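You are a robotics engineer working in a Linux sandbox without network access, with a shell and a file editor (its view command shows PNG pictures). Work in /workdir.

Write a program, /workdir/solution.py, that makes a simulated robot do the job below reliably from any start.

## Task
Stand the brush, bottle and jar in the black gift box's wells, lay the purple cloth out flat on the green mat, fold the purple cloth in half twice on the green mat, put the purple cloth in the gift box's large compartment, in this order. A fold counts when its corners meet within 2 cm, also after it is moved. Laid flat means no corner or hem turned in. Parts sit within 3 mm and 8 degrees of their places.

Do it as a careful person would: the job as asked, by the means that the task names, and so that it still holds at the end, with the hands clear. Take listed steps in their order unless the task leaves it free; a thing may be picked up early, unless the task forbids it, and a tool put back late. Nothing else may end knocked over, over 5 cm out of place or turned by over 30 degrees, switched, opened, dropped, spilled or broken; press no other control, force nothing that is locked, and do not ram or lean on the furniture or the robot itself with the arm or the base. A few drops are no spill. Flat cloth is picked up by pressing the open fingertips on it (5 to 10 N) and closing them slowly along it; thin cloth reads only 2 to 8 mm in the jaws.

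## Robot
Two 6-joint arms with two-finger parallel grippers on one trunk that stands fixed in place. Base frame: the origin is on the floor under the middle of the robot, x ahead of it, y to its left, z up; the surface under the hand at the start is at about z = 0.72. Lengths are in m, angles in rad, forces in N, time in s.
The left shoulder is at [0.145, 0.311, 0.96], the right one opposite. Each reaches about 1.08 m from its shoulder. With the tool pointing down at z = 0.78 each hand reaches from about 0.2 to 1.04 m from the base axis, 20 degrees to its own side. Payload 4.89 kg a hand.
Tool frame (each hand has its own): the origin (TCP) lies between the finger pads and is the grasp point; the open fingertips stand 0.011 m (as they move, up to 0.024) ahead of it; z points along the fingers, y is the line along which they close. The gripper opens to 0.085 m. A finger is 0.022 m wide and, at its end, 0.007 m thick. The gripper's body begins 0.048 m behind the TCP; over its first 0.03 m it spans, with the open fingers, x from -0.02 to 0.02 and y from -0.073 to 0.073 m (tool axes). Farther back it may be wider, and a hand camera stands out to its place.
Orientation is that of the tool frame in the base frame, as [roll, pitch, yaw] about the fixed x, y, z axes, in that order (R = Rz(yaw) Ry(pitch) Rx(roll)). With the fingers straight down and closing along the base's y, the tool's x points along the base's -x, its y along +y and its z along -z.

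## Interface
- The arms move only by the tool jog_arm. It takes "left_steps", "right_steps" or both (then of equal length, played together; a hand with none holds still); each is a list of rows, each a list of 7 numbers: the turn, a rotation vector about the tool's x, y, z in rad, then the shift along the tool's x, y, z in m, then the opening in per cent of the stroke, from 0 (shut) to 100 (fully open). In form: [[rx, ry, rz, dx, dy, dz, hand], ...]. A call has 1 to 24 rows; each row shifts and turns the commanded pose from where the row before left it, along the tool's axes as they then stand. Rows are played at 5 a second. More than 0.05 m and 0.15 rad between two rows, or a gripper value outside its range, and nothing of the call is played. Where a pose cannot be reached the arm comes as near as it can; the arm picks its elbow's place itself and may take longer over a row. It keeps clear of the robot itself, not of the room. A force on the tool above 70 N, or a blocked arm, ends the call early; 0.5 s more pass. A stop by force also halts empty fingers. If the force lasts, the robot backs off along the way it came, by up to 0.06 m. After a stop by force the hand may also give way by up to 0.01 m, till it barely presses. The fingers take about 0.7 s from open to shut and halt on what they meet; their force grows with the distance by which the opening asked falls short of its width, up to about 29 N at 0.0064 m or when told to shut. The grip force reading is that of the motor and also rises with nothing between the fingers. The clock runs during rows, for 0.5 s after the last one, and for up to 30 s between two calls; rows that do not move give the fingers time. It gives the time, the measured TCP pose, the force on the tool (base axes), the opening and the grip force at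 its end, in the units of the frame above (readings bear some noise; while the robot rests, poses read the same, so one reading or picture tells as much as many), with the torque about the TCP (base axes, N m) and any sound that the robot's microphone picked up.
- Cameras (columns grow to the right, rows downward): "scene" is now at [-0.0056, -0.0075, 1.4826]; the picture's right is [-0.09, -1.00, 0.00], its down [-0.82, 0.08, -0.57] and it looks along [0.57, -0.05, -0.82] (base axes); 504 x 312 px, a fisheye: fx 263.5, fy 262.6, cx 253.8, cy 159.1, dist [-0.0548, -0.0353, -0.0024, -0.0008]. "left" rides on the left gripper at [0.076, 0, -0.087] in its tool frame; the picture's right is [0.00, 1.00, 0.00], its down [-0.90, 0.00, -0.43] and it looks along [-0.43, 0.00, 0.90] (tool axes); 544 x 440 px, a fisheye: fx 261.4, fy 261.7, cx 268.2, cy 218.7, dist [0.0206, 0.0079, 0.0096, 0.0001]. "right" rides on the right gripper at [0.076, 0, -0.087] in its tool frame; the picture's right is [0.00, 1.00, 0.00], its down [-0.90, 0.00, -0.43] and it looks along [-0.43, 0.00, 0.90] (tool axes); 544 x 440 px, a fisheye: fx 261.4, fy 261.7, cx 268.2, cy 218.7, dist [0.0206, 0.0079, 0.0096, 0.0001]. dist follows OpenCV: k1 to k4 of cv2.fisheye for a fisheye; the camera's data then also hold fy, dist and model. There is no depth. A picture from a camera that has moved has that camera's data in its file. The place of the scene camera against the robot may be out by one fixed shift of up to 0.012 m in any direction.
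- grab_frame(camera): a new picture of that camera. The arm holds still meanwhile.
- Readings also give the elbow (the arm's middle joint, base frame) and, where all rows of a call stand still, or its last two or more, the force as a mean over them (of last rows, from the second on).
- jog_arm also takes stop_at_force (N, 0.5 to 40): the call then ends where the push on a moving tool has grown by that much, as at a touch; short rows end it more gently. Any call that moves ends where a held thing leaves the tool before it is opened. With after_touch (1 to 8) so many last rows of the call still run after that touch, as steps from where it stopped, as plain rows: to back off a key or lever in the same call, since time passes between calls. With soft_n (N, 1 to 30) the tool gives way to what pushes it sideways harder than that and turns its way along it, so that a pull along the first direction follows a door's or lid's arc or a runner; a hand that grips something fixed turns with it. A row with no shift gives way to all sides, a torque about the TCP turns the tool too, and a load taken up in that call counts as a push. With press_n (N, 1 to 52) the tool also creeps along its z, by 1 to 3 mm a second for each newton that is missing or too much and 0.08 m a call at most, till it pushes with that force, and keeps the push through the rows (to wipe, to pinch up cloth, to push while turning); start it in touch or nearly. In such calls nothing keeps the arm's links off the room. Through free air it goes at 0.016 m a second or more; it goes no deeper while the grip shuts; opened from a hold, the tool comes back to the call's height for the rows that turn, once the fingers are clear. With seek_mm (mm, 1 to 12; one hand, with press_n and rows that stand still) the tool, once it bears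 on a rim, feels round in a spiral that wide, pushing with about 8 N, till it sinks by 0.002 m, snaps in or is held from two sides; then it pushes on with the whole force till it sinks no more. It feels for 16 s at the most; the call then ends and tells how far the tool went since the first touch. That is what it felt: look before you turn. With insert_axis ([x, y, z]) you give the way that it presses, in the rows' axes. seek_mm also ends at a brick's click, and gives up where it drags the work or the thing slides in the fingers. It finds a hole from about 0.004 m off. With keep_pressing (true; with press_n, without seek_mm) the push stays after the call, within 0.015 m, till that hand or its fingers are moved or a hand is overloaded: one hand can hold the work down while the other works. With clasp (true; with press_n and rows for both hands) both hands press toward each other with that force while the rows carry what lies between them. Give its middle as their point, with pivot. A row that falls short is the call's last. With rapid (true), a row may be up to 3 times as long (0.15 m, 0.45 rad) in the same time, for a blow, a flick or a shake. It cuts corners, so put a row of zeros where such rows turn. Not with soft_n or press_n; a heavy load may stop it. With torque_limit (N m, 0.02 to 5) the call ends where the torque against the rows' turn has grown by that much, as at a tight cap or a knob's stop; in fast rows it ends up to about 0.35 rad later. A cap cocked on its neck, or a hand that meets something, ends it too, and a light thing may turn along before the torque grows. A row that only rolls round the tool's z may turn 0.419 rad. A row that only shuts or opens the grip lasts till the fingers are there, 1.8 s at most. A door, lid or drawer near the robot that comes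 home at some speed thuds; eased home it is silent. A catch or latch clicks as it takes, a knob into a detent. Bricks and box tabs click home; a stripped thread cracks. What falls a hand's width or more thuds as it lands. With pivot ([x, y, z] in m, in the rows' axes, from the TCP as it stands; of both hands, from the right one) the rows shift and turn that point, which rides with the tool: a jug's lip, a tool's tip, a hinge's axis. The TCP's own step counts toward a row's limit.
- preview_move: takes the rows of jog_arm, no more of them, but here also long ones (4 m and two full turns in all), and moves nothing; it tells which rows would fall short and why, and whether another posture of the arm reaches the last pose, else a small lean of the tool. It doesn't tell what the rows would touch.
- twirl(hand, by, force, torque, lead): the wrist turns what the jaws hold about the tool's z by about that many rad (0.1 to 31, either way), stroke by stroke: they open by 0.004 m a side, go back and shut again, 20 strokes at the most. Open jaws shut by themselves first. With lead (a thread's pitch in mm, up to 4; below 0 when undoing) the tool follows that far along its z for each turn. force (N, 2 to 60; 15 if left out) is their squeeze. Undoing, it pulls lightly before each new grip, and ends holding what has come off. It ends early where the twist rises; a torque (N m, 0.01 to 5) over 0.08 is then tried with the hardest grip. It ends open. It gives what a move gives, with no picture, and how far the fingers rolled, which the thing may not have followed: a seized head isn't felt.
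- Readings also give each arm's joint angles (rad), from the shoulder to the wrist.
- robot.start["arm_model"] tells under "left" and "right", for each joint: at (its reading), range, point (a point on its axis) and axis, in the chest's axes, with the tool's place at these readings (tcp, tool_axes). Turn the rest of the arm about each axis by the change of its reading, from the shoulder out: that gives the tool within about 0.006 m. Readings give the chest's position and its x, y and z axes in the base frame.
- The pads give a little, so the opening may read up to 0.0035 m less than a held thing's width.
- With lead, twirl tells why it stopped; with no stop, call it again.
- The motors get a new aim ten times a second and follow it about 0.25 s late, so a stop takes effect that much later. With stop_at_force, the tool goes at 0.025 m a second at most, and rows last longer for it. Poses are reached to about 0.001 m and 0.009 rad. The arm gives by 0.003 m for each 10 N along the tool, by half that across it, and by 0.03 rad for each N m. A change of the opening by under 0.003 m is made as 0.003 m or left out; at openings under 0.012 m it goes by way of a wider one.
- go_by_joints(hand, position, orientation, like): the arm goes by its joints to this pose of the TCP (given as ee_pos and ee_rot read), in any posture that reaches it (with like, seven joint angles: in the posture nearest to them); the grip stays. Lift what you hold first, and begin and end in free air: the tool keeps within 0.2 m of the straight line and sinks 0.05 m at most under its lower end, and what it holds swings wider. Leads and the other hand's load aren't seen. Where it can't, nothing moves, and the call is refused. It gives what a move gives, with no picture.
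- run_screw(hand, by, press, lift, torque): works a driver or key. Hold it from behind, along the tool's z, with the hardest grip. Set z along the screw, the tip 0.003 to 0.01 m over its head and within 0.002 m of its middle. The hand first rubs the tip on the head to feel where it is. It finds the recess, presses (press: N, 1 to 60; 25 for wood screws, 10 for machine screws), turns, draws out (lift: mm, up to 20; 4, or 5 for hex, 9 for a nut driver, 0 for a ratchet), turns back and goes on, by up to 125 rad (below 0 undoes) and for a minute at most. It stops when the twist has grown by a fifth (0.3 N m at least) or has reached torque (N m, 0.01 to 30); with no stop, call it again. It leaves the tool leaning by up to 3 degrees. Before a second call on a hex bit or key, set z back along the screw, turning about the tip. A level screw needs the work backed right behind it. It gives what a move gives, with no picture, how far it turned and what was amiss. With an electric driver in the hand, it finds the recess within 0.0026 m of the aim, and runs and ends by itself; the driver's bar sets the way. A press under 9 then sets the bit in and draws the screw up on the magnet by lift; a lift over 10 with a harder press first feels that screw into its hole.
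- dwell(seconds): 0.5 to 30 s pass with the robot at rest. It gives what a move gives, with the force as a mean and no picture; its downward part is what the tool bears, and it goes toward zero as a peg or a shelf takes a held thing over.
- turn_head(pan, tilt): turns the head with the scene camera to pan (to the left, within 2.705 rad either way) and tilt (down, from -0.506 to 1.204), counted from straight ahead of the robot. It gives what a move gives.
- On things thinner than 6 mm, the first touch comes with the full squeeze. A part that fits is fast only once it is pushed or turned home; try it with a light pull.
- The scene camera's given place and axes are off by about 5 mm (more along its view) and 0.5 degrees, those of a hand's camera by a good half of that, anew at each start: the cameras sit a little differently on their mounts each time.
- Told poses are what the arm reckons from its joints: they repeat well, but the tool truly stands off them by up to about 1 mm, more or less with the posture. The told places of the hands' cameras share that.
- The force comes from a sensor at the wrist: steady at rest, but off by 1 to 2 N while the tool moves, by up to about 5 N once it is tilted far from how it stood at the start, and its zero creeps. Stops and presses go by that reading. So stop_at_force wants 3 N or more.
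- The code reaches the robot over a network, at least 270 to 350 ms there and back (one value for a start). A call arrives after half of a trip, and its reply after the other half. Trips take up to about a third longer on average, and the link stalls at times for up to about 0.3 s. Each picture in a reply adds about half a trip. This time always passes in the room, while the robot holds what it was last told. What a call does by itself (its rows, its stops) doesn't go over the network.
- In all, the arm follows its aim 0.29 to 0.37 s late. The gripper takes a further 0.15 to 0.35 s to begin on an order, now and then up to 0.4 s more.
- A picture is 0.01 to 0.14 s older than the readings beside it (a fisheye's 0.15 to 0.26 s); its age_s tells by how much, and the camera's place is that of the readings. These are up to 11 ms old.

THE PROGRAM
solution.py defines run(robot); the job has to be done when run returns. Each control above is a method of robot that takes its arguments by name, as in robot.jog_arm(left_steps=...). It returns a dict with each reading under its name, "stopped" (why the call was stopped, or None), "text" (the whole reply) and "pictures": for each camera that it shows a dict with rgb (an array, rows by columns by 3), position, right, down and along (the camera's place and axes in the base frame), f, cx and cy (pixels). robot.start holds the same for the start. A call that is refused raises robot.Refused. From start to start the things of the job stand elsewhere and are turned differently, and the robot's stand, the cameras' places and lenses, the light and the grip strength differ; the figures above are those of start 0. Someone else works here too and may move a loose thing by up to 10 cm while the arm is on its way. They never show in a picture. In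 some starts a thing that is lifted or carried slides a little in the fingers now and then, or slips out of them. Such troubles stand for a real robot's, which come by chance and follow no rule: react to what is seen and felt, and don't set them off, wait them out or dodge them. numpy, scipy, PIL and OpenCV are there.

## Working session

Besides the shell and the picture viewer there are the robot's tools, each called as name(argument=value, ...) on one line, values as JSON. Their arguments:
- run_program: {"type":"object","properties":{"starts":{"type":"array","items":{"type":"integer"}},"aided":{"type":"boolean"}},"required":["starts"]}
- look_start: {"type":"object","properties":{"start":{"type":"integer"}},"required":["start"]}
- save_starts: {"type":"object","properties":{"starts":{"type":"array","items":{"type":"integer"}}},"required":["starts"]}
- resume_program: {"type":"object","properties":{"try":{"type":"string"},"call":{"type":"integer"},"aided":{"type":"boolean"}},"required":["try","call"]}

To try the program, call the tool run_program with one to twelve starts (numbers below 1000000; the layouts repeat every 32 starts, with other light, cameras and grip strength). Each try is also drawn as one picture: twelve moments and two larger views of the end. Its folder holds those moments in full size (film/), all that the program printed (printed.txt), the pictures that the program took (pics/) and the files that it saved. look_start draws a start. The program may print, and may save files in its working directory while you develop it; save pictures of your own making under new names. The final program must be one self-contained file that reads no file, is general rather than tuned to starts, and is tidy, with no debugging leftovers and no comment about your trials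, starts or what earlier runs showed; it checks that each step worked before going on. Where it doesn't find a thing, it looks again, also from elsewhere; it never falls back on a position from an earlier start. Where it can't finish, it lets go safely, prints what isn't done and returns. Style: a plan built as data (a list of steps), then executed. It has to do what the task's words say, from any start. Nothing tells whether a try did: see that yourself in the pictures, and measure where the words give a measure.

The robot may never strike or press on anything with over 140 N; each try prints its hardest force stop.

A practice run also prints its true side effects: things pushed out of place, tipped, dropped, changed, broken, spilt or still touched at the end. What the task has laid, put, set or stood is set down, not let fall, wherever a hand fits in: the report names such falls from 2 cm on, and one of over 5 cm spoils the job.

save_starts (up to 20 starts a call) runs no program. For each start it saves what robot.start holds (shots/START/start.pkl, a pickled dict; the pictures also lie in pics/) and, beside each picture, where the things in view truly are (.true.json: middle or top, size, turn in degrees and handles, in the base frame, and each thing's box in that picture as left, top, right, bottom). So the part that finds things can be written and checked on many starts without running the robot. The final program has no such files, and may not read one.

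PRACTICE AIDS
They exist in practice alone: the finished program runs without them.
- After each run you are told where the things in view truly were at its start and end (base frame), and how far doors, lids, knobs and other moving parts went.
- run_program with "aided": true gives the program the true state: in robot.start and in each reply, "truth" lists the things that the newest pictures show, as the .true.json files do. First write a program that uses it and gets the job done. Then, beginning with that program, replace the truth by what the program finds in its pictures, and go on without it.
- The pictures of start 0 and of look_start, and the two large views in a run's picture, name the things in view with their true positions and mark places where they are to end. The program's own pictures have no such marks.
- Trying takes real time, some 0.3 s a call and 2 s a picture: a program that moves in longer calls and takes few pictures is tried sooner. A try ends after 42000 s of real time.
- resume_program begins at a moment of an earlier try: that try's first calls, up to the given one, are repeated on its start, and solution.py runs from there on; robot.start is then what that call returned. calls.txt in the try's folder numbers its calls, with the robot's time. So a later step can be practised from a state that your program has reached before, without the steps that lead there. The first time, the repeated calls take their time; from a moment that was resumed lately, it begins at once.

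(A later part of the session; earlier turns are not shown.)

```bash
cd /workdir; for s in 0 3 4 6 9 10 16 19 20 23 25 31; do echo "== $s"; grep -E "TROUBLE|SHORT|PARTS DONE|FLAT|FOLDED|stow pinch|off lead|stopped|Traceback" runs/018_start$s/log.txt | cut -c1-190; done
```

```text
== 0
 206.3 stopped stopped in row 3 (right hand): it sank and bears again, or is held from two sides; the commanded pose is now the measured one
stopped in row 3 (right hand): it sank and bears again, or is held from two sides; the commanded pose is now the measured one
 434.4 stopped stopped in row 3 (left hand): it sank and bears again, or is held from two sides; the commanded pose is now the measured one
stopped in row 3 (left hand): it sank and bears again, or is held from two sides; the commanded pose is now the measured one
 438.5 TROUBLE the jar does not sit in its well
 482.0 TROUBLE the fingers met something on the way to the jar
 518.6 TROUBLE the fingers met something on the way to the jar
 562.0 TROUBLE the fingers met something on the way to the jar
 563.4 PARTS DONE real 1529.4121289253235
 694.3 TROUBLE the purple cloth slipped from the fingers
 872.6 TROUBLE the purple cloth slipped from the fingers
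 986.8 SHORT {'left': (array([ 0.334, -0.141,  0.792,  0.763, -0.001, -0.002]), array([ 0.333, -0.141,  0.792,  0.763, -0.001, -0.002])), 'right': (array([ 0.333, -0.408,  0.789, -0.756, -0.
== 3
 482.8 PARTS DONE real 1389.184092283249
 744.8 FLAT
 795.2 FOLDED1 [(13, [6, -9, -7]), (7, [5, -5, -1])]
 846.2 FOLDED2 32 [[-13, 15, 2], [-2, -2, 1], [2, -10, 2], [13, -2, 1]]
 892.3 stow pinch ('open', 0.012, 0.045, 0.025, 0.5)
 928.1 off lead/left [-68.  52.]
 928.1 FOLDED2 214 [[-27, 49, 1], [-55, -24, 42], [142, -46, 13], [-61, 20, 1]]
1136.1 SHORT {'left': (array([ 0.356, -0.416,  0.899, -1.024,  0.106, -0.19 ]), array([ 0.352, -0.441,  0.814, -1.055,  0.11 , -0.195])), 'right': (array([ 0.569, -0.515,  0.813,  0.716, -0.
1136.1 TROUBLE an arm was held up on its way
1141.5 SHORT {'left': (array([ 0.499, -0.2  ,  0.992, -0.78 ,  0.119, -0.143]), array([0.5 , 0.42, 1.18, 0.  , 0.  , 0.  ]))} t: 1141.5
1141.5 TROUBLE an arm was held up on its way
1156.8 SHORT {'left': (array([ 0.358, -0.428,  0.895, -1.025,  0.056, -0.101]), array([ 0.353, -0.442,  0.813, -1.049,  0.06 , -0.105])), 'right': (array([ 0.563, -0.537,  0.812,  1.355,  0.
1156.8 TROUBLE an arm was held up on its way
1162.2 SHORT {'left': (array([ 0.503, -0.209,  0.992, -0.786,  0.06 , -0.081]), array([0.5 , 0.42, 1.18, 0.  , 0.  , 0.  ]))} t: 1162.2
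1162.2 TROUBLE an arm was held up on its way
1177.5 SHORT {'left': (array([ 0.36 , -0.429,  0.894, -1.046,  0.057, -0.102]), array([ 0.353, -0.442,  0.813, -1.072,  0.057, -0.105])), 'right': (array([ 0.561, -0.538,  0.812,  1.339,  0.
1177.5 TROUBLE an arm was held up on its way
1182.8 SHORT {'left': (array([ 0.507, -0.213,  0.994, -0.805,  0.066, -0.077]), array([0.5 , 0.42, 1.18, 0.  , 0.  , 0.  ]))} t: 1182.8
1182.8 TROUBLE an arm was held up on its way
== 4
 318.3 stopped stopped in row 3 (right hand): it sank and bears again, or is held from two sides; the commanded pose is now the measured one
stopped in row 3 (right hand): it sank and bears again, or is held from two sides; the commanded pose is now the measured one
 332.7 PARTS DONE real 901.2921657562256
 521.7 FLAT
 567.0 FOLDED1 [(13, [-3, 1, 13]), (12, [-11, 4, 3])]
 618.7 FOLDED2 33 [[-5, 0, 17], [17, -14, 1], [-5, 9, 1], [-8, 4, 2]]
 673.0 stow pinch ('spine', 0.004, 0.052, 0.0, 0.5)
 701.8 off lead/left [-32.   1.]
 701.8 FOLDED2 29 [[4, -6, 31], [-10, 5, 41], [4, 3, 16], [3, -2, 18]]
 753.2 TROUBLE there is no room to pinch the purple cloth
 799.6 TROUBLE there is no room to pinch the purple cloth
== 6
 302.8 PARTS DONE real 753.5123600959778
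 964.2 stopped stopped in row 2 (right hand): the held thing left the tool; the commanded pose is now the measured one
 964.2 TROUBLE it slipped from the fingers
== 9
 313.9 TROUBLE the fingers missed the jar
 411.3 PARTS DONE real 1067.3044347763062
 693.3 stopped stopped in row 2 (left hand): the held thing left the tool; the commanded pose is now the measured one
 693.3 TROUBLE it slipped from the fingers
 790.9 stopped stopped in row 2 (left hand): the held thing left the tool; the commanded pose is now the measured one
 790.9 TROUBLE it slipped from the fingers
 801.9 FLAT
 850.2 FOLDED1 [(4, [-4, -1, 1]), (7, [-7, 2, -1])]
 900.8 FOLDED2 21 [[-5, -1, 9], [14, -3, 6], [-2, 1, 1], [-6, 3, 5]]
 944.4 stow pinch ('open', 0.012, 0.045, 0.0, 0.5)
 974.9 off lead/left [-39.   0.]
 974.9 FOLDED2 150 [[39, 18, 19], [-95, -47, 37], [18, 19, 21], [38, 10, 14]]
1028.8 TROUBLE there is no room to pinch the purple cloth
1193.0 stopped stopped in row 2 (left hand): the held thing left the tool; the commanded pose is now the measured one
1193.0 TROUBLE it slipped from the fingers
== 10
 483.3 PARTS DONE real 1356.4925725460052
 563.6 SHORT {'left': (array([ 0.638, -0.144,  0.749, -1.948,  0.003, -0.001]), array([ 0.637, -0.145,  0.748, -1.95 ,  0.   ,  0.   ])), 'right': (array([ 0.639, -0.328,  0.754, -1.049,  0.
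 912.9 FLAT
 958.1 FOLDED1 [(13, [-6, -11, 1]), (24, [-21, -12, 2])]
1008.3 FOLDED2 53 [[15, -24, 1], [4, 27, 9], [-18, 7, 1], [-1, -11, 5]]
1051.3 stow pinch ('open', 0.012, 0.045, 0.025, 0.5)
1080.2 off lead/left [-42.  12.]
1080.2 FOLDED2 132 [[-88, 34, 13], [14, -32, 20], [37, -8, 13], [38, 6, 18]]
== 16
 362.3 PARTS DONE real 1011.996649980545
 425.8 SHORT {'left': (array([ 0.601, -0.42 ,  0.756, -0.204,  0.564, -0.189]), array([ 0.601, -0.42 ,  0.762, -0.201,  0.567, -0.196]))} t: 425.8
 735.2 SHORT {'left': (array([ 0.864, -0.208,  0.756, -0.623,  0.438, -0.315]), array([ 0.864, -0.208,  0.762, -0.624,  0.448, -0.322])), 'right': (array([ 0.87 , -0.414,  0.756,  0.8  , -0.
 747.3 TROUBLE the fingers missed the purple cloth
 777.4 SHORT {'left': (array([ 0.892, -0.187,  0.783,  2.331,  0.439, -0.457]), array([ 0.892, -0.19 ,  0.79 ,  2.331,  0.438, -0.472])), 'right': (array([ 0.894, -0.441,  0.786,  0.789,  0.
 964.1 SHORT {'left': (array([ 0.822, -0.211,  0.756, -0.78 ,  0.282, -0.281]), array([ 0.823, -0.21 ,  0.762, -0.78 ,  0.29 , -0.282])), 'right': (array([ 0.831, -0.418,  0.756,  0.807, -0.
1096.7 SHORT {'left': (array([ 0.834, -0.203,  0.755, -0.786,  0.313, -0.309]), array([ 0.834, -0.203,  0.762, -0.786,  0.323, -0.309])), 'right': (array([ 0.84 , -0.41 ,  0.756,  0.788,  0.
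1156.4 FLAT
1211.5 FOLDED1 [(21, [-21, 2, 3]), (7, [-6, 3, 0])]
1264.8 FOLDED2 51 [[29, -11, 1], [-8, 22, 5], [-11, -4, 1], [-9, -6, 1]]
1307.2 stow pinch ('spine', 0.004, 0.052, 0.0, 0.5)
1334.3 off lead/left [-18.   2.]
1334.3 FOLDED2 58 [[32, -19, 13], [-8, 21, 19], [-11, -1, 13], [-12, -1, 14]]
== 19
 375.2 PARTS DONE real 1102.8151588439941
 434.2 SHORT {'left': (array([ 0.537, -0.452,  0.757, -1.047,  0.206, -0.349]), array([ 0.538, -0.452,  0.763, -1.049,  0.206, -0.351]))} t: 434.2
 561.5 SHORT {'left': (array([ 0.358, -0.324,  0.786,  0.724,  0.001, -0.001]), array([ 0.357, -0.324,  0.796,  0.724,  0.001, -0.001])), 'right': (array([ 0.351, -0.556,  0.783,  2.03 ,  0.
 630.3 SHORT {'left': (array([ 0.457, -0.501,  0.813, -0.86 ,  0.425, -0.508]), array([ 0.459, -0.52 ,  0.813, -0.878,  0.434, -0.523])), 'right': (array([ 0.697, -0.542,  0.811,  0.718, -0.
 639.5 SHORT {'left': (array([ 0.481, -0.511,  0.755, -0.88 ,  0.43 , -0.531]), array([ 0.48 , -0.512,  0.762, -0.879,  0.431, -0.538])), 'right': (array([ 0.684, -0.526,  0.757,  0.719,  0.
 847.0 SHORT {'left': (array([ 0.637, -0.232,  0.851,  0.719,  0.164,  0.139]), array([0.5 , 0.42, 1.18, 0.  , 0.  , 0.  ]))} t: 847.0
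 847.0 TROUBLE an arm was held up on its way
 848.9 SHORT {'right': (array([ 0.882, -0.245,  0.818, -0.802, -0.152,  0.156]), array([ 0.782, -0.371,  1.05 , -0.117,  0.   ,  0.   ])), 'left': (array([ 0.63 , -0.225,  0.881,  0.719,  0.
 848.9 TROUBLE an arm was held up on its way
 878.1 SHORT {'left': (array([ 0.714, -0.179,  0.812, -0.473,  0.401, -0.251]), array([0.5 , 0.42, 1.18, 0.  , 0.  , 0.  ]))} t: 878.1
 878.1 TROUBLE an arm was held up on its way
 927.0 stopped stopped in row 3 (left hand): the arm was blocked (forearm on something outside); the commanded pose is now the measured one
 933.5 stopped stopped in row 5 (left hand): the arm was blocked (forearm on something outside); the commanded pose is now the measured one
 939.4 TROUBLE the fingers missed the purple cloth
1082.6 FLAT
1091.6 SHORT {'right': (array([ 0.928, -0.453,  0.861, -0.065,  0.   ,  0.001]), array([ 0.928, -0.373,  0.811, -0.068,  0.   ,  0.   ])), 'left': (array([ 0.659, -0.266,  0.86 , -0.065,  0.
1091.6 TROUBLE an arm was held up on its way
== 20
 191.6 stopped stopped in row 19 (left hand): the held thing left the tool; the commanded pose is now the measured one
 191.6 TROUBLE it slipped from the fingers
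 307.5 stopped stopped in row 3 (left hand): it sank and bears again, or is held from two sides; the commanded pose is now the measured one
stopped in row 3 (left hand): it sank and bears again, or is held from two sides; the commanded pose is now the measured one
 323.6 TROUBLE the brush does not sit in its well
 589.6 stopped stopped in row 3 (left hand): it sank and bears again, or is held from two sides; the commanded pose is now the measured one
stopped in row 3 (left hand): it sank and bears again, or is held from two sides; the commanded pose is now the measured one
 603.4 PARTS DONE real 1908.2353684902191
 980.2 FLAT
1025.0 FOLDED1 [(23, [18, -15, 0]), (13, [0, -10, -9])]
1077.2 FOLDED2 61 [[-13, 16, 1], [-14, 20, 3], [-1, -13, 9], [28, -23, 2]]
1123.2 stow pinch ('open', 0.012, 0.045, 0.0, 0.5)
1155.9 off lead/left [-81.  22.]
1155.9 FOLDED2 246 [[-37, 54, 1], [7, -60, 44], [137, -8, 17], [-108, 13, 4]]
== 23
 184.2 stopped stopped in row 3 (right hand): it sank and bears again, or is held from two sides; the commanded pose is now the measured one
stopped in row 3 (right hand): it sank and bears again, or is held from two sides; the commanded pose is now the measured one
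 372.9 PARTS DONE real 1012.1291284561157
 438.3 SHORT {'left': (array([ 0.538, -0.504,  0.756, -0.808,  0.538, -0.594]), array([ 0.538, -0.504,  0.763, -0.804,  0.54 , -0.597]))} t: 438.3
 459.6 SHORT {'left': (array([ 0.674, -0.336,  0.754, -0.733,  0.19 , -0.23 ]), array([ 0.673, -0.336,  0.752, -0.727,  0.189, -0.233])), 'right': (array([ 0.678, -0.561,  0.754, -0.774,  0.
 618.8 FLAT
 643.3 SHORT {'right': (array([ 0.874, -0.365,  0.756,  0.044, -0.002,  0.004]), array([ 0.874, -0.364,  0.761,  0.044,  0.003,  0.004])), 'left': (array([ 0.608, -0.376,  0.759,  0.045,  0.
 662.4 SHORT {'left': (array([ 0.574, -0.058,  0.909,  0.032,  0.545,  0.012]), array([0.5 , 0.42, 1.18, 0.  , 0.  , 0.  ]))} t: 662.4
 662.4 TROUBLE an arm was held up on its way
 843.0 SHORT {'left': (array([ 0.427, -0.499,  0.816, -0.968,  0.28 , -0.427]), array([ 0.426, -0.514,  0.814, -0.992,  0.285, -0.435])), 'right': (array([ 0.644, -0.558,  0.811,  0.772,  0.
 865.4 SHORT {'left': (array([ 0.456, -0.501,  0.755, -0.987,  0.286, -0.43 ]), array([ 0.456, -0.502,  0.764, -0.989,  0.291, -0.44 ]))} t: 865.4
1062.2 SHORT {'right': (array([ 0.758, -0.384,  1.05 , -0.14 ,  0.007,  0.003]), array([ 0.757, -0.384,  1.05 , -0.14 ,  0.   ,  0.   ])), 'left': (array([ 0.503,  0.418,  1.185, -0.008, -0.
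1101.4 TROUBLE the purple cloth slipped from the fingers
== 25
 173.5 stopped stopped in row 6 (right hand): the held thing left the tool; the commanded pose is now the measured one
 173.5 TROUBLE it slipped from the fingers
 227.1 stopped stopped in row 6 (right hand): the held thing left the tool; the commanded pose is now the measured one
 227.1 TROUBLE it slipped from the fingers
 470.3 PARTS DONE real 1236.286460161209
 640.7 SHORT {'left': (array([ 0.42 , -0.073,  1.161, -0.611,  0.146, -0.107]), array([0.5 , 0.42, 1.18, 0.  , 0.  , 0.  ]))} t: 640.7
 640.7 TROUBLE an arm was held up on its way
 685.0 stopped stopped in row 3 (right hand): the force on the tool passed its limit at 70 N (the readings are from after the stop); the commande
 689.2 stopped stopped in row 2 (left hand): the held thing left the tool; the commanded pose is now the measured one
 689.2 TROUBLE it slipped from the fingers
 748.0 stopped stopped in row 11 (right hand): the force on the tool passed its limit at 70 N (the readings are from after the stop); the command
 757.5 TROUBLE the fingers missed the purple cloth
 900.0 FLAT
 957.3 FOLDED1 [(8, [-7, 0, 4]), (13, [-6, 8, 8])]
1007.7 FOLDED2 18 [[-2, -4, 10], [11, -2, 1], [-4, 2, 1], [-6, 5, 2]]
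1057.8 stow pinch ('spine', 0.004, 0.052, 0.0, 0.5)
1089.7 off lead/left [-14.   9.]
1089.7 FOLDED2 22 [[7, -13, 20], [2, 6, 13], [-3, 2, 15], [-6, 5, 16]]
== 31
 338.8 PARTS DONE real 902.0361361503601
 421.1 SHORT {'left': (array([ 0.598,  0.28 ,  0.756, -0.395,  0.009,  0.002]), array([ 0.597,  0.278,  0.748, -0.395,  0.   ,  0.   ])), 'right': (array([0.726, 0.147, 0.749, 2.73 , 0.001, 
 542.8 TROUBLE the purple cloth slipped from the fingers
 697.0 FLAT
 745.9 FOLDED1 [(44, [38, 21, 5]), (38, [-1, 38, 0])]
 795.9 FOLDED2 61 [[-28, 29, 5], [4, -17, 5], [6, -22, 3], [18, 10, 8]]
 845.5 stow pinch ('open', 0.006, 0.05, 0.012, 0.3)
 877.4 off lead/left [-15.   9.]
 877.4 FOLDED2 60 [[16, -32, 20], [-3, 11, 22], [-4, 24, 13], [-9, -3, 26]]
 936.3 TROUBLE the purple cloth is not in sight
 996.5 TROUBLE the purple cloth is not in sight
1056.6 TROUBLE the purple cloth is not in sight
1116.9 TROUBLE the purple cloth is not in sight
1177.3 TROUBLE the purple cloth is not in sight
1237.7 TROUBLE the purple cloth is not in sight
```

```bash
cd /workdir; for s in 3 4 9 10 16 20 25 31; do echo "== $s"; awk '/FLAT/{f=1} f{print} /stow pinch/{if(f) exit}' runs/018_start$s/log.txt | grep -vE "press|nip|box|closeup|still" | cut -c1-170; grep -B2 FLAT runs/018_start$s/log.txt | head -2| cut -c1-170; grep "'back'" runs/018_start$s/log.txt | head -1 | cut -c1-170; done
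```

```text
== 3
 744.8 FLAT
 769.1      pinched v 84 [0.0028, 0.0024] [[131, -153, -8], [128, 143, -7], [-133, 149, -11], [-129, -146, -4]]
 771.8      hanging v 85 [0.0028, 0.0024] [[9, -149, -132], [1, 143, -133], [-5, 149, -134], [-2, -142, -132]]
 777.8      carried v 86 [0.0028, 0.0024] [[-126, -153, -9], [-129, 145, -9], [-134, 150, -8], [-132, -144, -1]]
 795.2 fold1 v 88 open 0.51 top 16 sides [298   7 294  13] [[106, 13, 1], [-192, 20, 1], [-197, 15, 2], [97, 7, 8]]
 795.2      seen 0.51 [300 141 287 147] reach [163 159 164 162]
 795.2 FOLDED1 [(13, [6, -9, -7]), (7, [5, -5, -1])]
 820.9      pinched v 91 [0.0044, 0.0024] [[143, -60, -14], [-127, -74, -14], [-129, -78, -13], [129, -68, -7]]
 823.6      hanging v 92 [0.0044, 0.0024] [[9, -58, -150], [-21, -75, -121], [-27, -82, -122], [12, -70, -127]]
 830.0      carried v 93 [0.0044, 0.0024] [[-141, -59, -11], [-128, -75, -11], [-131, -78, -10], [-112, -75, -11]]
 846.2 fold2 v 95 open 0.28 top 26 sides [20  9 14 32] [[-203, 39, 2], [-192, 22, 1], [-187, 14, 2], [-176, 22, 1]]
 846.2      seen 0.27 [158 159 142 147] reach [ 98 100 103 102]
 846.2 FOLDED2 32 [[-13, 15, 2], [-2, -2, 1], [2, -10, 2], [13, -2, 1]]
 892.3 stow pinch ('open', 0.012, 0.045, 0.025, 0.5)
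 744.8 rough v 81 open 0.97 top 14 sides [293 293 287 295] [[174, 195, 5], [-119, 198, 5], [-132, -95, 1], [155, -99, 7]]
 744.8      seen 0.99 [281 283 286 290] reach [205 200 208 199]
 482.8 {'back': 0.015, 'pin': 0.75, 'corner': (0.011, 0.046), 'edge': 0.0, 'cap': 1180, 'fold': (0.016, 0.044, 0.03), 'taut': 0.0, 'stow': ('open', 0.012, 0.045, 0.025, 0
== 4
 521.7 FLAT
 540.6      pinched v 67 [0.0023, 0.0023] [[-127, 145, -2], [-131, -146, -8], [127, -147, -12], [128, 146, -11]]
 543.2      hanging v 68 [0.0023, 0.0023] [[-24, 143, -124], [-3, -140, -132], [-4, -144, -126], [10, 142, -133]]
 549.9      carried v 69 [0.0023, 0.0023] [[-128, 148, 3], [-134, -143, -5], [-123, -147, -8], [-124, 147, -10]]
 567.0 fold1 v 71 open 0.5 top 16 sides [291  12 293  13] [[194, -52, 14], [-96, -65, 6], [-100, -54, 3], [193, -49, 1]]
 567.0      seen 0.51 [294 141 290 146] reach [163 164 159 159]
 567.0 FOLDED1 [(13, [-3, 1, 13]), (12, [-11, 4, 3])]
 591.3      pinched v 74 [0.0039, 0.0031] [[-125, -69, -1], [116, -78, -9], [126, -64, -11], [-131, -64, -14]]
 594.0      hanging v 75 [0.0039, 0.0031] [[-32, -64, -124], [12, -78, -117], [16, -58, -134], [5, -62, -136]]
 600.8      carried v 76 [0.0039, 0.0031] [[-129, -65, 6], [-108, -81, -11], [-130, -56, -11], [-133, -62, -10]]
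 618.7 fold2 v 78 open 0.27 top 29 sides [31 33  6 16] [[195, -40, 17], [173, -54, 1], [196, -31, 1], [199, -36, 2]]
 618.7      seen 0.26 [152 146 145 148] reach [101 104 105  96]
 618.7 FOLDED2 33 [[-5, 0, 17], [17, -14, 1], [-5, 9, 1], [-8, 4, 2]]
 673.0 stow pinch ('spine', 0.004, 0.052, 0.0, 0.5)
 521.7 rough v 64 open 0.98 top 14 sides [281 294 294 287] [[145, -122, 12], [-136, -133, 4], [-151, 161, 1], [143, 165, 2]]
 521.7      seen 0.99 [290 280 282 294] reach [201 198 201 200]
 332.7 {'back': 0.015, 'pin': 0.75, 'corner': (0.015, 0.042), 'edge': 0.0, 'cap': 1180, 'fold': (0.02, 0.05, 0.09), 'taut': 0.002, 'stow': ('spine', 0.004, 0.052, 0.0, 0.
== 9
 801.9 FLAT
 825.4      pinched v 88 [0.0024, 0.0024] [[-129, 149, -12], [-130, -143, -12], [131, -147, -12], [132, 147, -6]]
 828.2      hanging v 89 [0.0024, 0.0024] [[-17, 148, -133], [-7, -144, -134], [3, -146, -134], [13, 145, -134]]
 834.2      carried v 90 [0.0024, 0.0024] [[-133, 149, -9], [-132, -145, -4], [-125, -147, -3], [-129, 149, -10]]
 850.2 fold1 v 92 open 0.51 top 14 sides [293   7 296   4] [[188, -76, 2], [-104, -59, 7], [-106, -52, 8], [189, -72, 1]]
 850.2      seen 0.51 [146 289 144 294] reach [160 164 164 161]
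 850.2 FOLDED1 [(4, [-4, -1, 1]), (7, [-7, 2, -1])]
 874.0      pinched v 95 [0.0048, 0.0055] [[-126, -75, -13], [128, -67, -9], [131, -65, -8], [-132, -68, -14]]
 876.7      hanging v 96 [0.0048, 0.0055] [[-22, -70, -130], [19, -70, -126], [19, -67, -133], [-11, -67, -135]]
 883.4      carried v 97 [0.0048, 0.0055] [[-133, -74, -4], [-113, -77, -6], [-129, -71, -11], [-132, -69, -7]]
 900.8 fold2 v 99 open 0.26 top 19 sides [19 17  6  6] [[188, -64, 9], [169, -66, 6], [185, -61, 1], [189, -59, 5]]
 900.8      seen 0.26 [144 146 149 147] reach [103 100 104 102]
 900.8 FOLDED2 21 [[-5, -1, 9], [14, -3, 6], [-2, 1, 1], [-6, 3, 5]]
 944.4 stow pinch ('open', 0.012, 0.045, 0.0, 0.5)
 801.9 rough v 85 open 0.99 top 9 sides [291 295 293 291] [[152, -177, 1], [-139, -166, 1], [-126, 129, 1], [167, 114, 7]]
 801.9      seen 1.01 [297 286 283 289] reach [203 201 204 201]
 411.3 {'back': 0.015, 'pin': 0.5, 'corner': (0.015, 0.042), 'edge': 0.0, 'cap': 1180, 'fold': (0.016, 0.044, 0.03), 'taut': 0.0, 'stow': ('open', 0.012, 0.045, 0.0, 0.5)
== 10
 912.9 FLAT
 933.0      pinched v 85 [0.0026, 0.0026] [[-121, -151, -9], [122, -139, 2], [116, 152, -10], [-128, 145, -9]]
 935.7      hanging v 86 [0.0026, 0.0026] [[-19, -146, -129], [11, -131, -128], [10, 159, -115], [0, 147, -129]]
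 942.1      carried v 87 [0.0026, 0.0026] [[-123, -155, -9], [-117, -143, -10], [-112, 155, -10], [-133, 143, -8]]
 958.1 fold1 v 89 open 0.52 top 20 sides [ 13 297  24 296] [[108, 15, 2], [97, 21, 1], [-200, 31, 1], [-188, 10, 3]]
 958.1      seen 0.52 [148 303 143 290] reach [162 157 163 163]
 958.1 FOLDED1 [(13, [-6, -11, 1]), (24, [-21, -12, 2])]
 982.5      pinched v 92 [0.0058, 0.0045] [[115, -73, -11], [127, -56, -13], [-132, -51, -13], [-119, -71, -11]]
 985.2      hanging v 93 [0.0058, 0.0045] [[25, -82, -113], [4, -49, -133], [-17, -39, -135], [-16, -57, -119]]
 992.1      carried v 94 [0.0058, 0.0045] [[-95, -85, -11], [-107, -30, -1], [-133, -47, -11], [-119, -66, -8]]
1008.3 fold2 v 96 open 0.27 top 32 sides [53 31 25 21] [[-156, 8, 1], [-167, 59, 9], [-189, 39, 1], [-172, 21, 5]]
1008.3      seen 0.27 [151 149 147 152] reach [102  89 101 102]
1008.3 FOLDED2 53 [[15, -24, 1], [4, 27, 9], [-18, 7, 1], [-1, -11, 5]]
1051.3 stow pinch ('open', 0.012, 0.045, 0.025, 0.5)
 912.9 rough v 82 open 0.99 top 14 sides [289 290 291 293] [[130, -109, 3], [134, 180, 14], [-156, 190, 2], [-163, -101, 4]]
 912.9      seen 1.01 [289 293 288 287] reach [204 202 202 201]
 483.3 {'back': 0.015, 'pin': 0.5, 'corner': (0.011, 0.046), 'edge': 0.0, 'cap': 1180, 'fold': (0.02, 0.05, 0.09), 'taut': 0.0, 'stow': ('open', 0.012, 0.045, 0.025, 0.5)
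== 16
1156.4 FLAT
1179.9      pinched v 91 [0.0023, 0.0027] [[-123, -153, -7], [115, -143, -7], [112, 148, -5], [-125, 143, -11]]
1182.8      hanging v 92 [0.0023, 0.0027] [[7, -150, -130], [9, -147, -116], [19, 140, -128], [-5, 142, -127]]
1189.0      carried v 93 [0.0023, 0.0027] [[-128, -152, -7], [-107, -154, -10], [-121, 141, -10], [-127, 145, -10]]
1211.5 fold1 v 95 open 0.51 top 20 sides [ 21 295   7 295] [[110, 19, 4], [112, 40, 1], [-182, 15, 1], [-185, 9, 1]]
1211.5      seen 0.51 [144 299 145 290] reach [163 159 159 161]
1211.5 FOLDED1 [(21, [-21, 2, 3]), (7, [-6, 3, 0])]
1238.4      pinched v 98 [0.0109, 0.0039] [[117, -76, -10], [130, -52, -13], [-128, -65, -13], [-131, -68, -13]]
1241.1      hanging v 99 [0.0109, 0.0039] [[7, -75, -117], [-3, -47, -133], [-7, -67, -135], [-7, -72, -129]]
1247.6      carried v 100 [0.0109, 0.0039] [[-92, -76, -11], [-128, -42, -7], [-132, -68, -11], [-131, -71, -11]]
1264.8 fold2 v 102 open 0.28 top 19 sides [51 27  3 39] [[-151, 16, 1], [-189, 50, 5], [-192, 23, 1], [-190, 21, 1]]
1264.8      seen 0.28 [148 161 148 157] reach [106 101 105 103]
1264.8 FOLDED2 51 [[29, -11, 1], [-8, 22, 5], [-11, -4, 1], [-9, -6, 1]]
1307.2 stow pinch ('spine', 0.004, 0.052, 0.0, 0.5)
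1156.4 rough v 88 open 0.98 top 11 sides [292 291 291 289] [[104, -90, 5], [86, 201, 5], [-205, 192, 9], [-185, -98, 1]]
1156.4      seen 1.01 [289 284 287 292] reach [207 199 205 198]
 362.3 {'back': 0.008, 'pin': 0.75, 'corner': (0.015, 0.042), 'edge': 0.0, 'cap': 1180, 'fold': (0.016, 0.05, 0.06), 'taut': 0.002, 'stow': ('spine', 0.004, 0.052, 0.0, 0
== 20
 980.2 FLAT
 999.2      pinched v 114 [0.0025, 0.0025] [[118, -158, -9], [128, 138, -10], [-130, 144, -4], [-125, -146, -11]]
1001.8      hanging v 115 [0.0025, 0.0025] [[-18, -154, -118], [-7, 138, -130], [-21, 147, -130], [-20, -139, -131]]
1008.0      carried v 116 [0.0025, 0.0025] [[-114, -157, -9], [-130, 139, -6], [-130, 150, 1], [-130, -142, -8]]
1025.0 fold1 v 118 open 0.5 top 20 sides [296  13 290  23] [[113, -69, 1], [-182, -91, 4], [-192, -91, 13], [98, -87, 1]]
1025.0      seen 0.51 [144 304 143 286] reach [164 164 158 160]
1025.0 FOLDED1 [(23, [18, -15, 0]), (13, [0, -10, -9])]
1050.7      pinched v 121 [0.0037, 0.0112] [[132, -48, -15], [-123, -68, -12], [-132, -68, -4], [116, -66, -14]]
1053.3      hanging v 122 [0.0037, 0.0112] [[10, -42, -148], [-6, -33, -148], [-27, -57, -126], [11, -75, -118]]
1060.2      carried v 123 [0.0037, 0.0112] [[-147, -37, -11], [-148, -33, -9], [-135, -65, -3], [-106, -76, -7]]
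1077.2 fold2 v 125 open 0.29 top 33 sides [ 5 36 32 57] [[-209, -44, 1], [-210, -40, 3], [-198, -73, 9], [-168, -83, 2]]
1077.2      seen 0.28 [151 165 145 145] reach [103 100 107 103]
1077.2 FOLDED2 61 [[-13, 16, 1], [-14, 20, 3], [-1, -13, 9], [28, -23, 2]]
1123.2 stow pinch ('open', 0.012, 0.045, 0.0, 0.5)
 980.2 rough v 111 open 0.98 top 9 sides [291 292 290 288] [[126, 92, 4], [-165, 85, 1], [-162, -207, 8], [128, -196, 1]]
 980.2      seen 1.0 [291 290 281 282] reach [197 205 197 205]
 603.4 {'back': 0.008, 'pin': 0.75, 'corner': (0.015, 0.042), 'edge': 0.0, 'cap': 1180, 'fold': (0.02, 0.05, 0.09), 'taut': 0.0, 'stow': ('open', 0.012, 0.045, 0.0, 0.5)}
== 25
 900.0 FLAT
 930.6      pinched v 97 [0.0024, 0.0024] [[-129, 152, -8], [-132, -140, -7], [130, -147, -12], [131, 146, -12]]
 933.3      hanging v 98 [0.0024, 0.0024] [[-14, 145, -135], [-4, -142, -131], [9, -147, -132], [2, 142, -135]]
 939.6      carried v 99 [0.0024, 0.0024] [[-132, 148, -5], [-134, -140, -1], [-128, -148, -9], [-125, 148, -9]]
 957.3 fold1 v 101 open 0.51 top 16 sides [288  13 296   8] [[196, -193, 5], [-92, -203, 9], [-100, -197, 1], [196, -186, 1]]
 957.3      seen 0.51 [292 144 294 144] reach [163 166 161 158]
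 957.3 FOLDED1 [(8, [-7, 0, 4]), (13, [-6, 8, 8])]
 982.5      pinched v 104 [0.0049, 0.0057] [[-123, -79, -11], [125, -70, -6], [134, -67, -15], [-129, -68, -15]]
 985.2      hanging v 105 [0.0049, 0.0057] [[-23, -70, -129], [19, -66, -129], [10, -67, -137], [-13, -60, -135]]
 991.5      carried v 106 [0.0049, 0.0057] [[-123, -81, -2], [-110, -79, -11], [-127, -75, -11], [-129, -72, -10]]
1007.7 fold2 v 108 open 0.26 top 25 sides [16 16  4 13] [[187, -193, 10], [174, -191, 1], [189, -187, 1], [191, -184, 2]]
1007.7      seen 0.26 [145 148 148 148] reach [101 102 102 100]
1007.7 FOLDED2 18 [[-2, -4, 10], [11, -2, 1], [-4, 2, 1], [-6, 5, 2]]
1057.8 stow pinch ('spine', 0.004, 0.052, 0.0, 0.5)
 900.0 rough v 94 open 0.99 top 10 sides [291 294 291 294] [[153, -191, 6], [-138, -200, 7], [-150, 94, 2], [141, 103, 2]]
 900.0      seen 1.02 [289 288 290 295] reach [203 200 204 204]
 470.3 {'back': 0.008, 'pin': 0.5, 'corner': (0.015, 0.042), 'edge': 0.0, 'cap': 1180, 'fold': (0.016, 0.044, 0.03), 'taut': 0.002, 'stow': ('spine', 0.004, 0.052, 0.0, 0
== 31
 697.0 FLAT
 719.8      pinched v 74 [0.0024, 0.0024] [[116, 152, -13], [-142, 136, -13], [-115, -155, -13], [130, -143, -8]]
 722.6      hanging v 75 [0.0024, 0.0024] [[10, 150, -120], [-29, 127, -146], [-8, -160, -113], [-5, -143, -131]]
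 729.8      carried v 76 [0.0024, 0.0024] [[-112, 149, -4], [-150, 128, -9], [-112, -164, -9], [-114, -127, -9]]
 745.9 fold1 v 78 open 0.52 top 27 sides [ 44 294  38 275] [[195, -178, 6], [174, -216, 1], [-118, -182, 1], [-80, -183, 1]]
 745.9      seen 0.53 [135 299 162 300] reach [160 161 164 157]
 745.9 FOLDED1 [(44, [38, 21, 5]), (38, [-1, 38, 0])]
 766.5      pinched v 81 [0.0037, 0.0092] [[-146, -29, -10], [-116, -78, -15], [131, -65, -15], [98, -57, -15]]
 769.3      hanging v 82 [0.0037, 0.0092] [[-12, -28, -148], [0, -73, -114], [4, -82, -128], [-5, -57, -110]]
 777.2      carried v 83 [0.0031, 0.0092] [[-146, -30, -6], [-117, -79, -6], [-115, -82, -7], [-100, -52, -4]]
 795.9 fold2 v 85 open 0.29 top 33 sides [57  5 34 51] [[202, -151, 5], [170, -198, 5], [168, -202, 3], [156, -171, 8]]
 795.9      seen 0.29 [162 157 157 151] reach [110 103 107  99]
 795.9 FOLDED2 61 [[-28, 29, 5], [4, -17, 5], [6, -22, 3], [18, 10, 8]]
 845.5 stow pinch ('open', 0.006, 0.05, 0.012, 0.3)
 697.0 rough v 71 open 0.98 top 9 sides [292 289 292 292] [[153, 116, 1], [159, -176, 1], [-130, -175, 1], [-139, 117, 7]]
 697.0      seen 1.0 [290 287 282 284] reach [197 206 198 205]
 338.8 {'back': 0.008, 'pin': 0.5, 'corner': (0.011, 0.046), 'edge': 0.0, 'cap': 1180, 'fold': (0.02, 0.05, 0.09), 'taut': 0.002, 'stow': ('open', 0.006, 0.05, 0.012, 0.3
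```

```bash
cd /workdir && python dev/grid.py 018 230 "fold1|fold2|stowed" 3,4,9,10,16,20,25,31 2>&1 | tail -3; cat dev/grid.py | head -20
```

```text
(1840, 690)
"""grid.py RUNPREFIX CELL [pattern] : one row per start of the debug pictures"""
import sys,glob,re,os
from PIL import Image, ImageDraw
pre,cell=sys.argv[1],int(sys.argv[2]); pat=sys.argv[3] if len(sys.argv)>3 else ''
only=sys.argv[4].split(',') if len(sys.argv)>4 else None
runs=sorted(glob.glob(f'/workdir/runs/{pre}_*'),key=lambda r:int(re.findall(r'start(\d+)',r)[0]))
if only: runs=[r for r in runs if re.findall(r'start(\d+)',r)[0] in only]
rows=[[(re.findall(r'start(\d+)',r)[0],f) for f in sorted(glob.glob(r+'/d/*.png')) if re.search(pat,os.path.basename(f))] for r in runs]
maxc=2000//cell
if max(map(len,rows))>maxc or max(map(len,rows))*2<=maxc or os.environ.get('FLOW'):
    flat=[x for r in rows for x in r]; rows=[flat[i:i+maxc] for i in range(0,len(flat),maxc)]
W=Image.new('RGB',(cell*max(map(len,rows)),cell*len(rows)))
for i,r in enumerate(rows):
    for j,(s,f) in enumerate(r):
        im=Image.open(f).convert('RGB'); im.thumbnail((cell,cell),Image.LANCZOS) if max(im.size)>=cell else None
        if max(im.size)<cell: k=cell/max(im.size); im=im.resize((int(im.width*k),int(im.height*k)),Image.LANCZOS)
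        ImageDraw.Draw(im).text((2,2),s+':'+os.path.basename(f)[:-4],fill=(255,255,0))
        W.paste(im,(j*cell,i*cell))
W.save('/workdir/v/a.png'); print(W.size)
```

```bash
cd /workdir && FLOW=1 python dev/grid.py 018 330 "fold1|fold2|stowed" 3,4,9,10,16,20,25,31 2>&1 | tail -3
```

```text
(1980, 1320)
```

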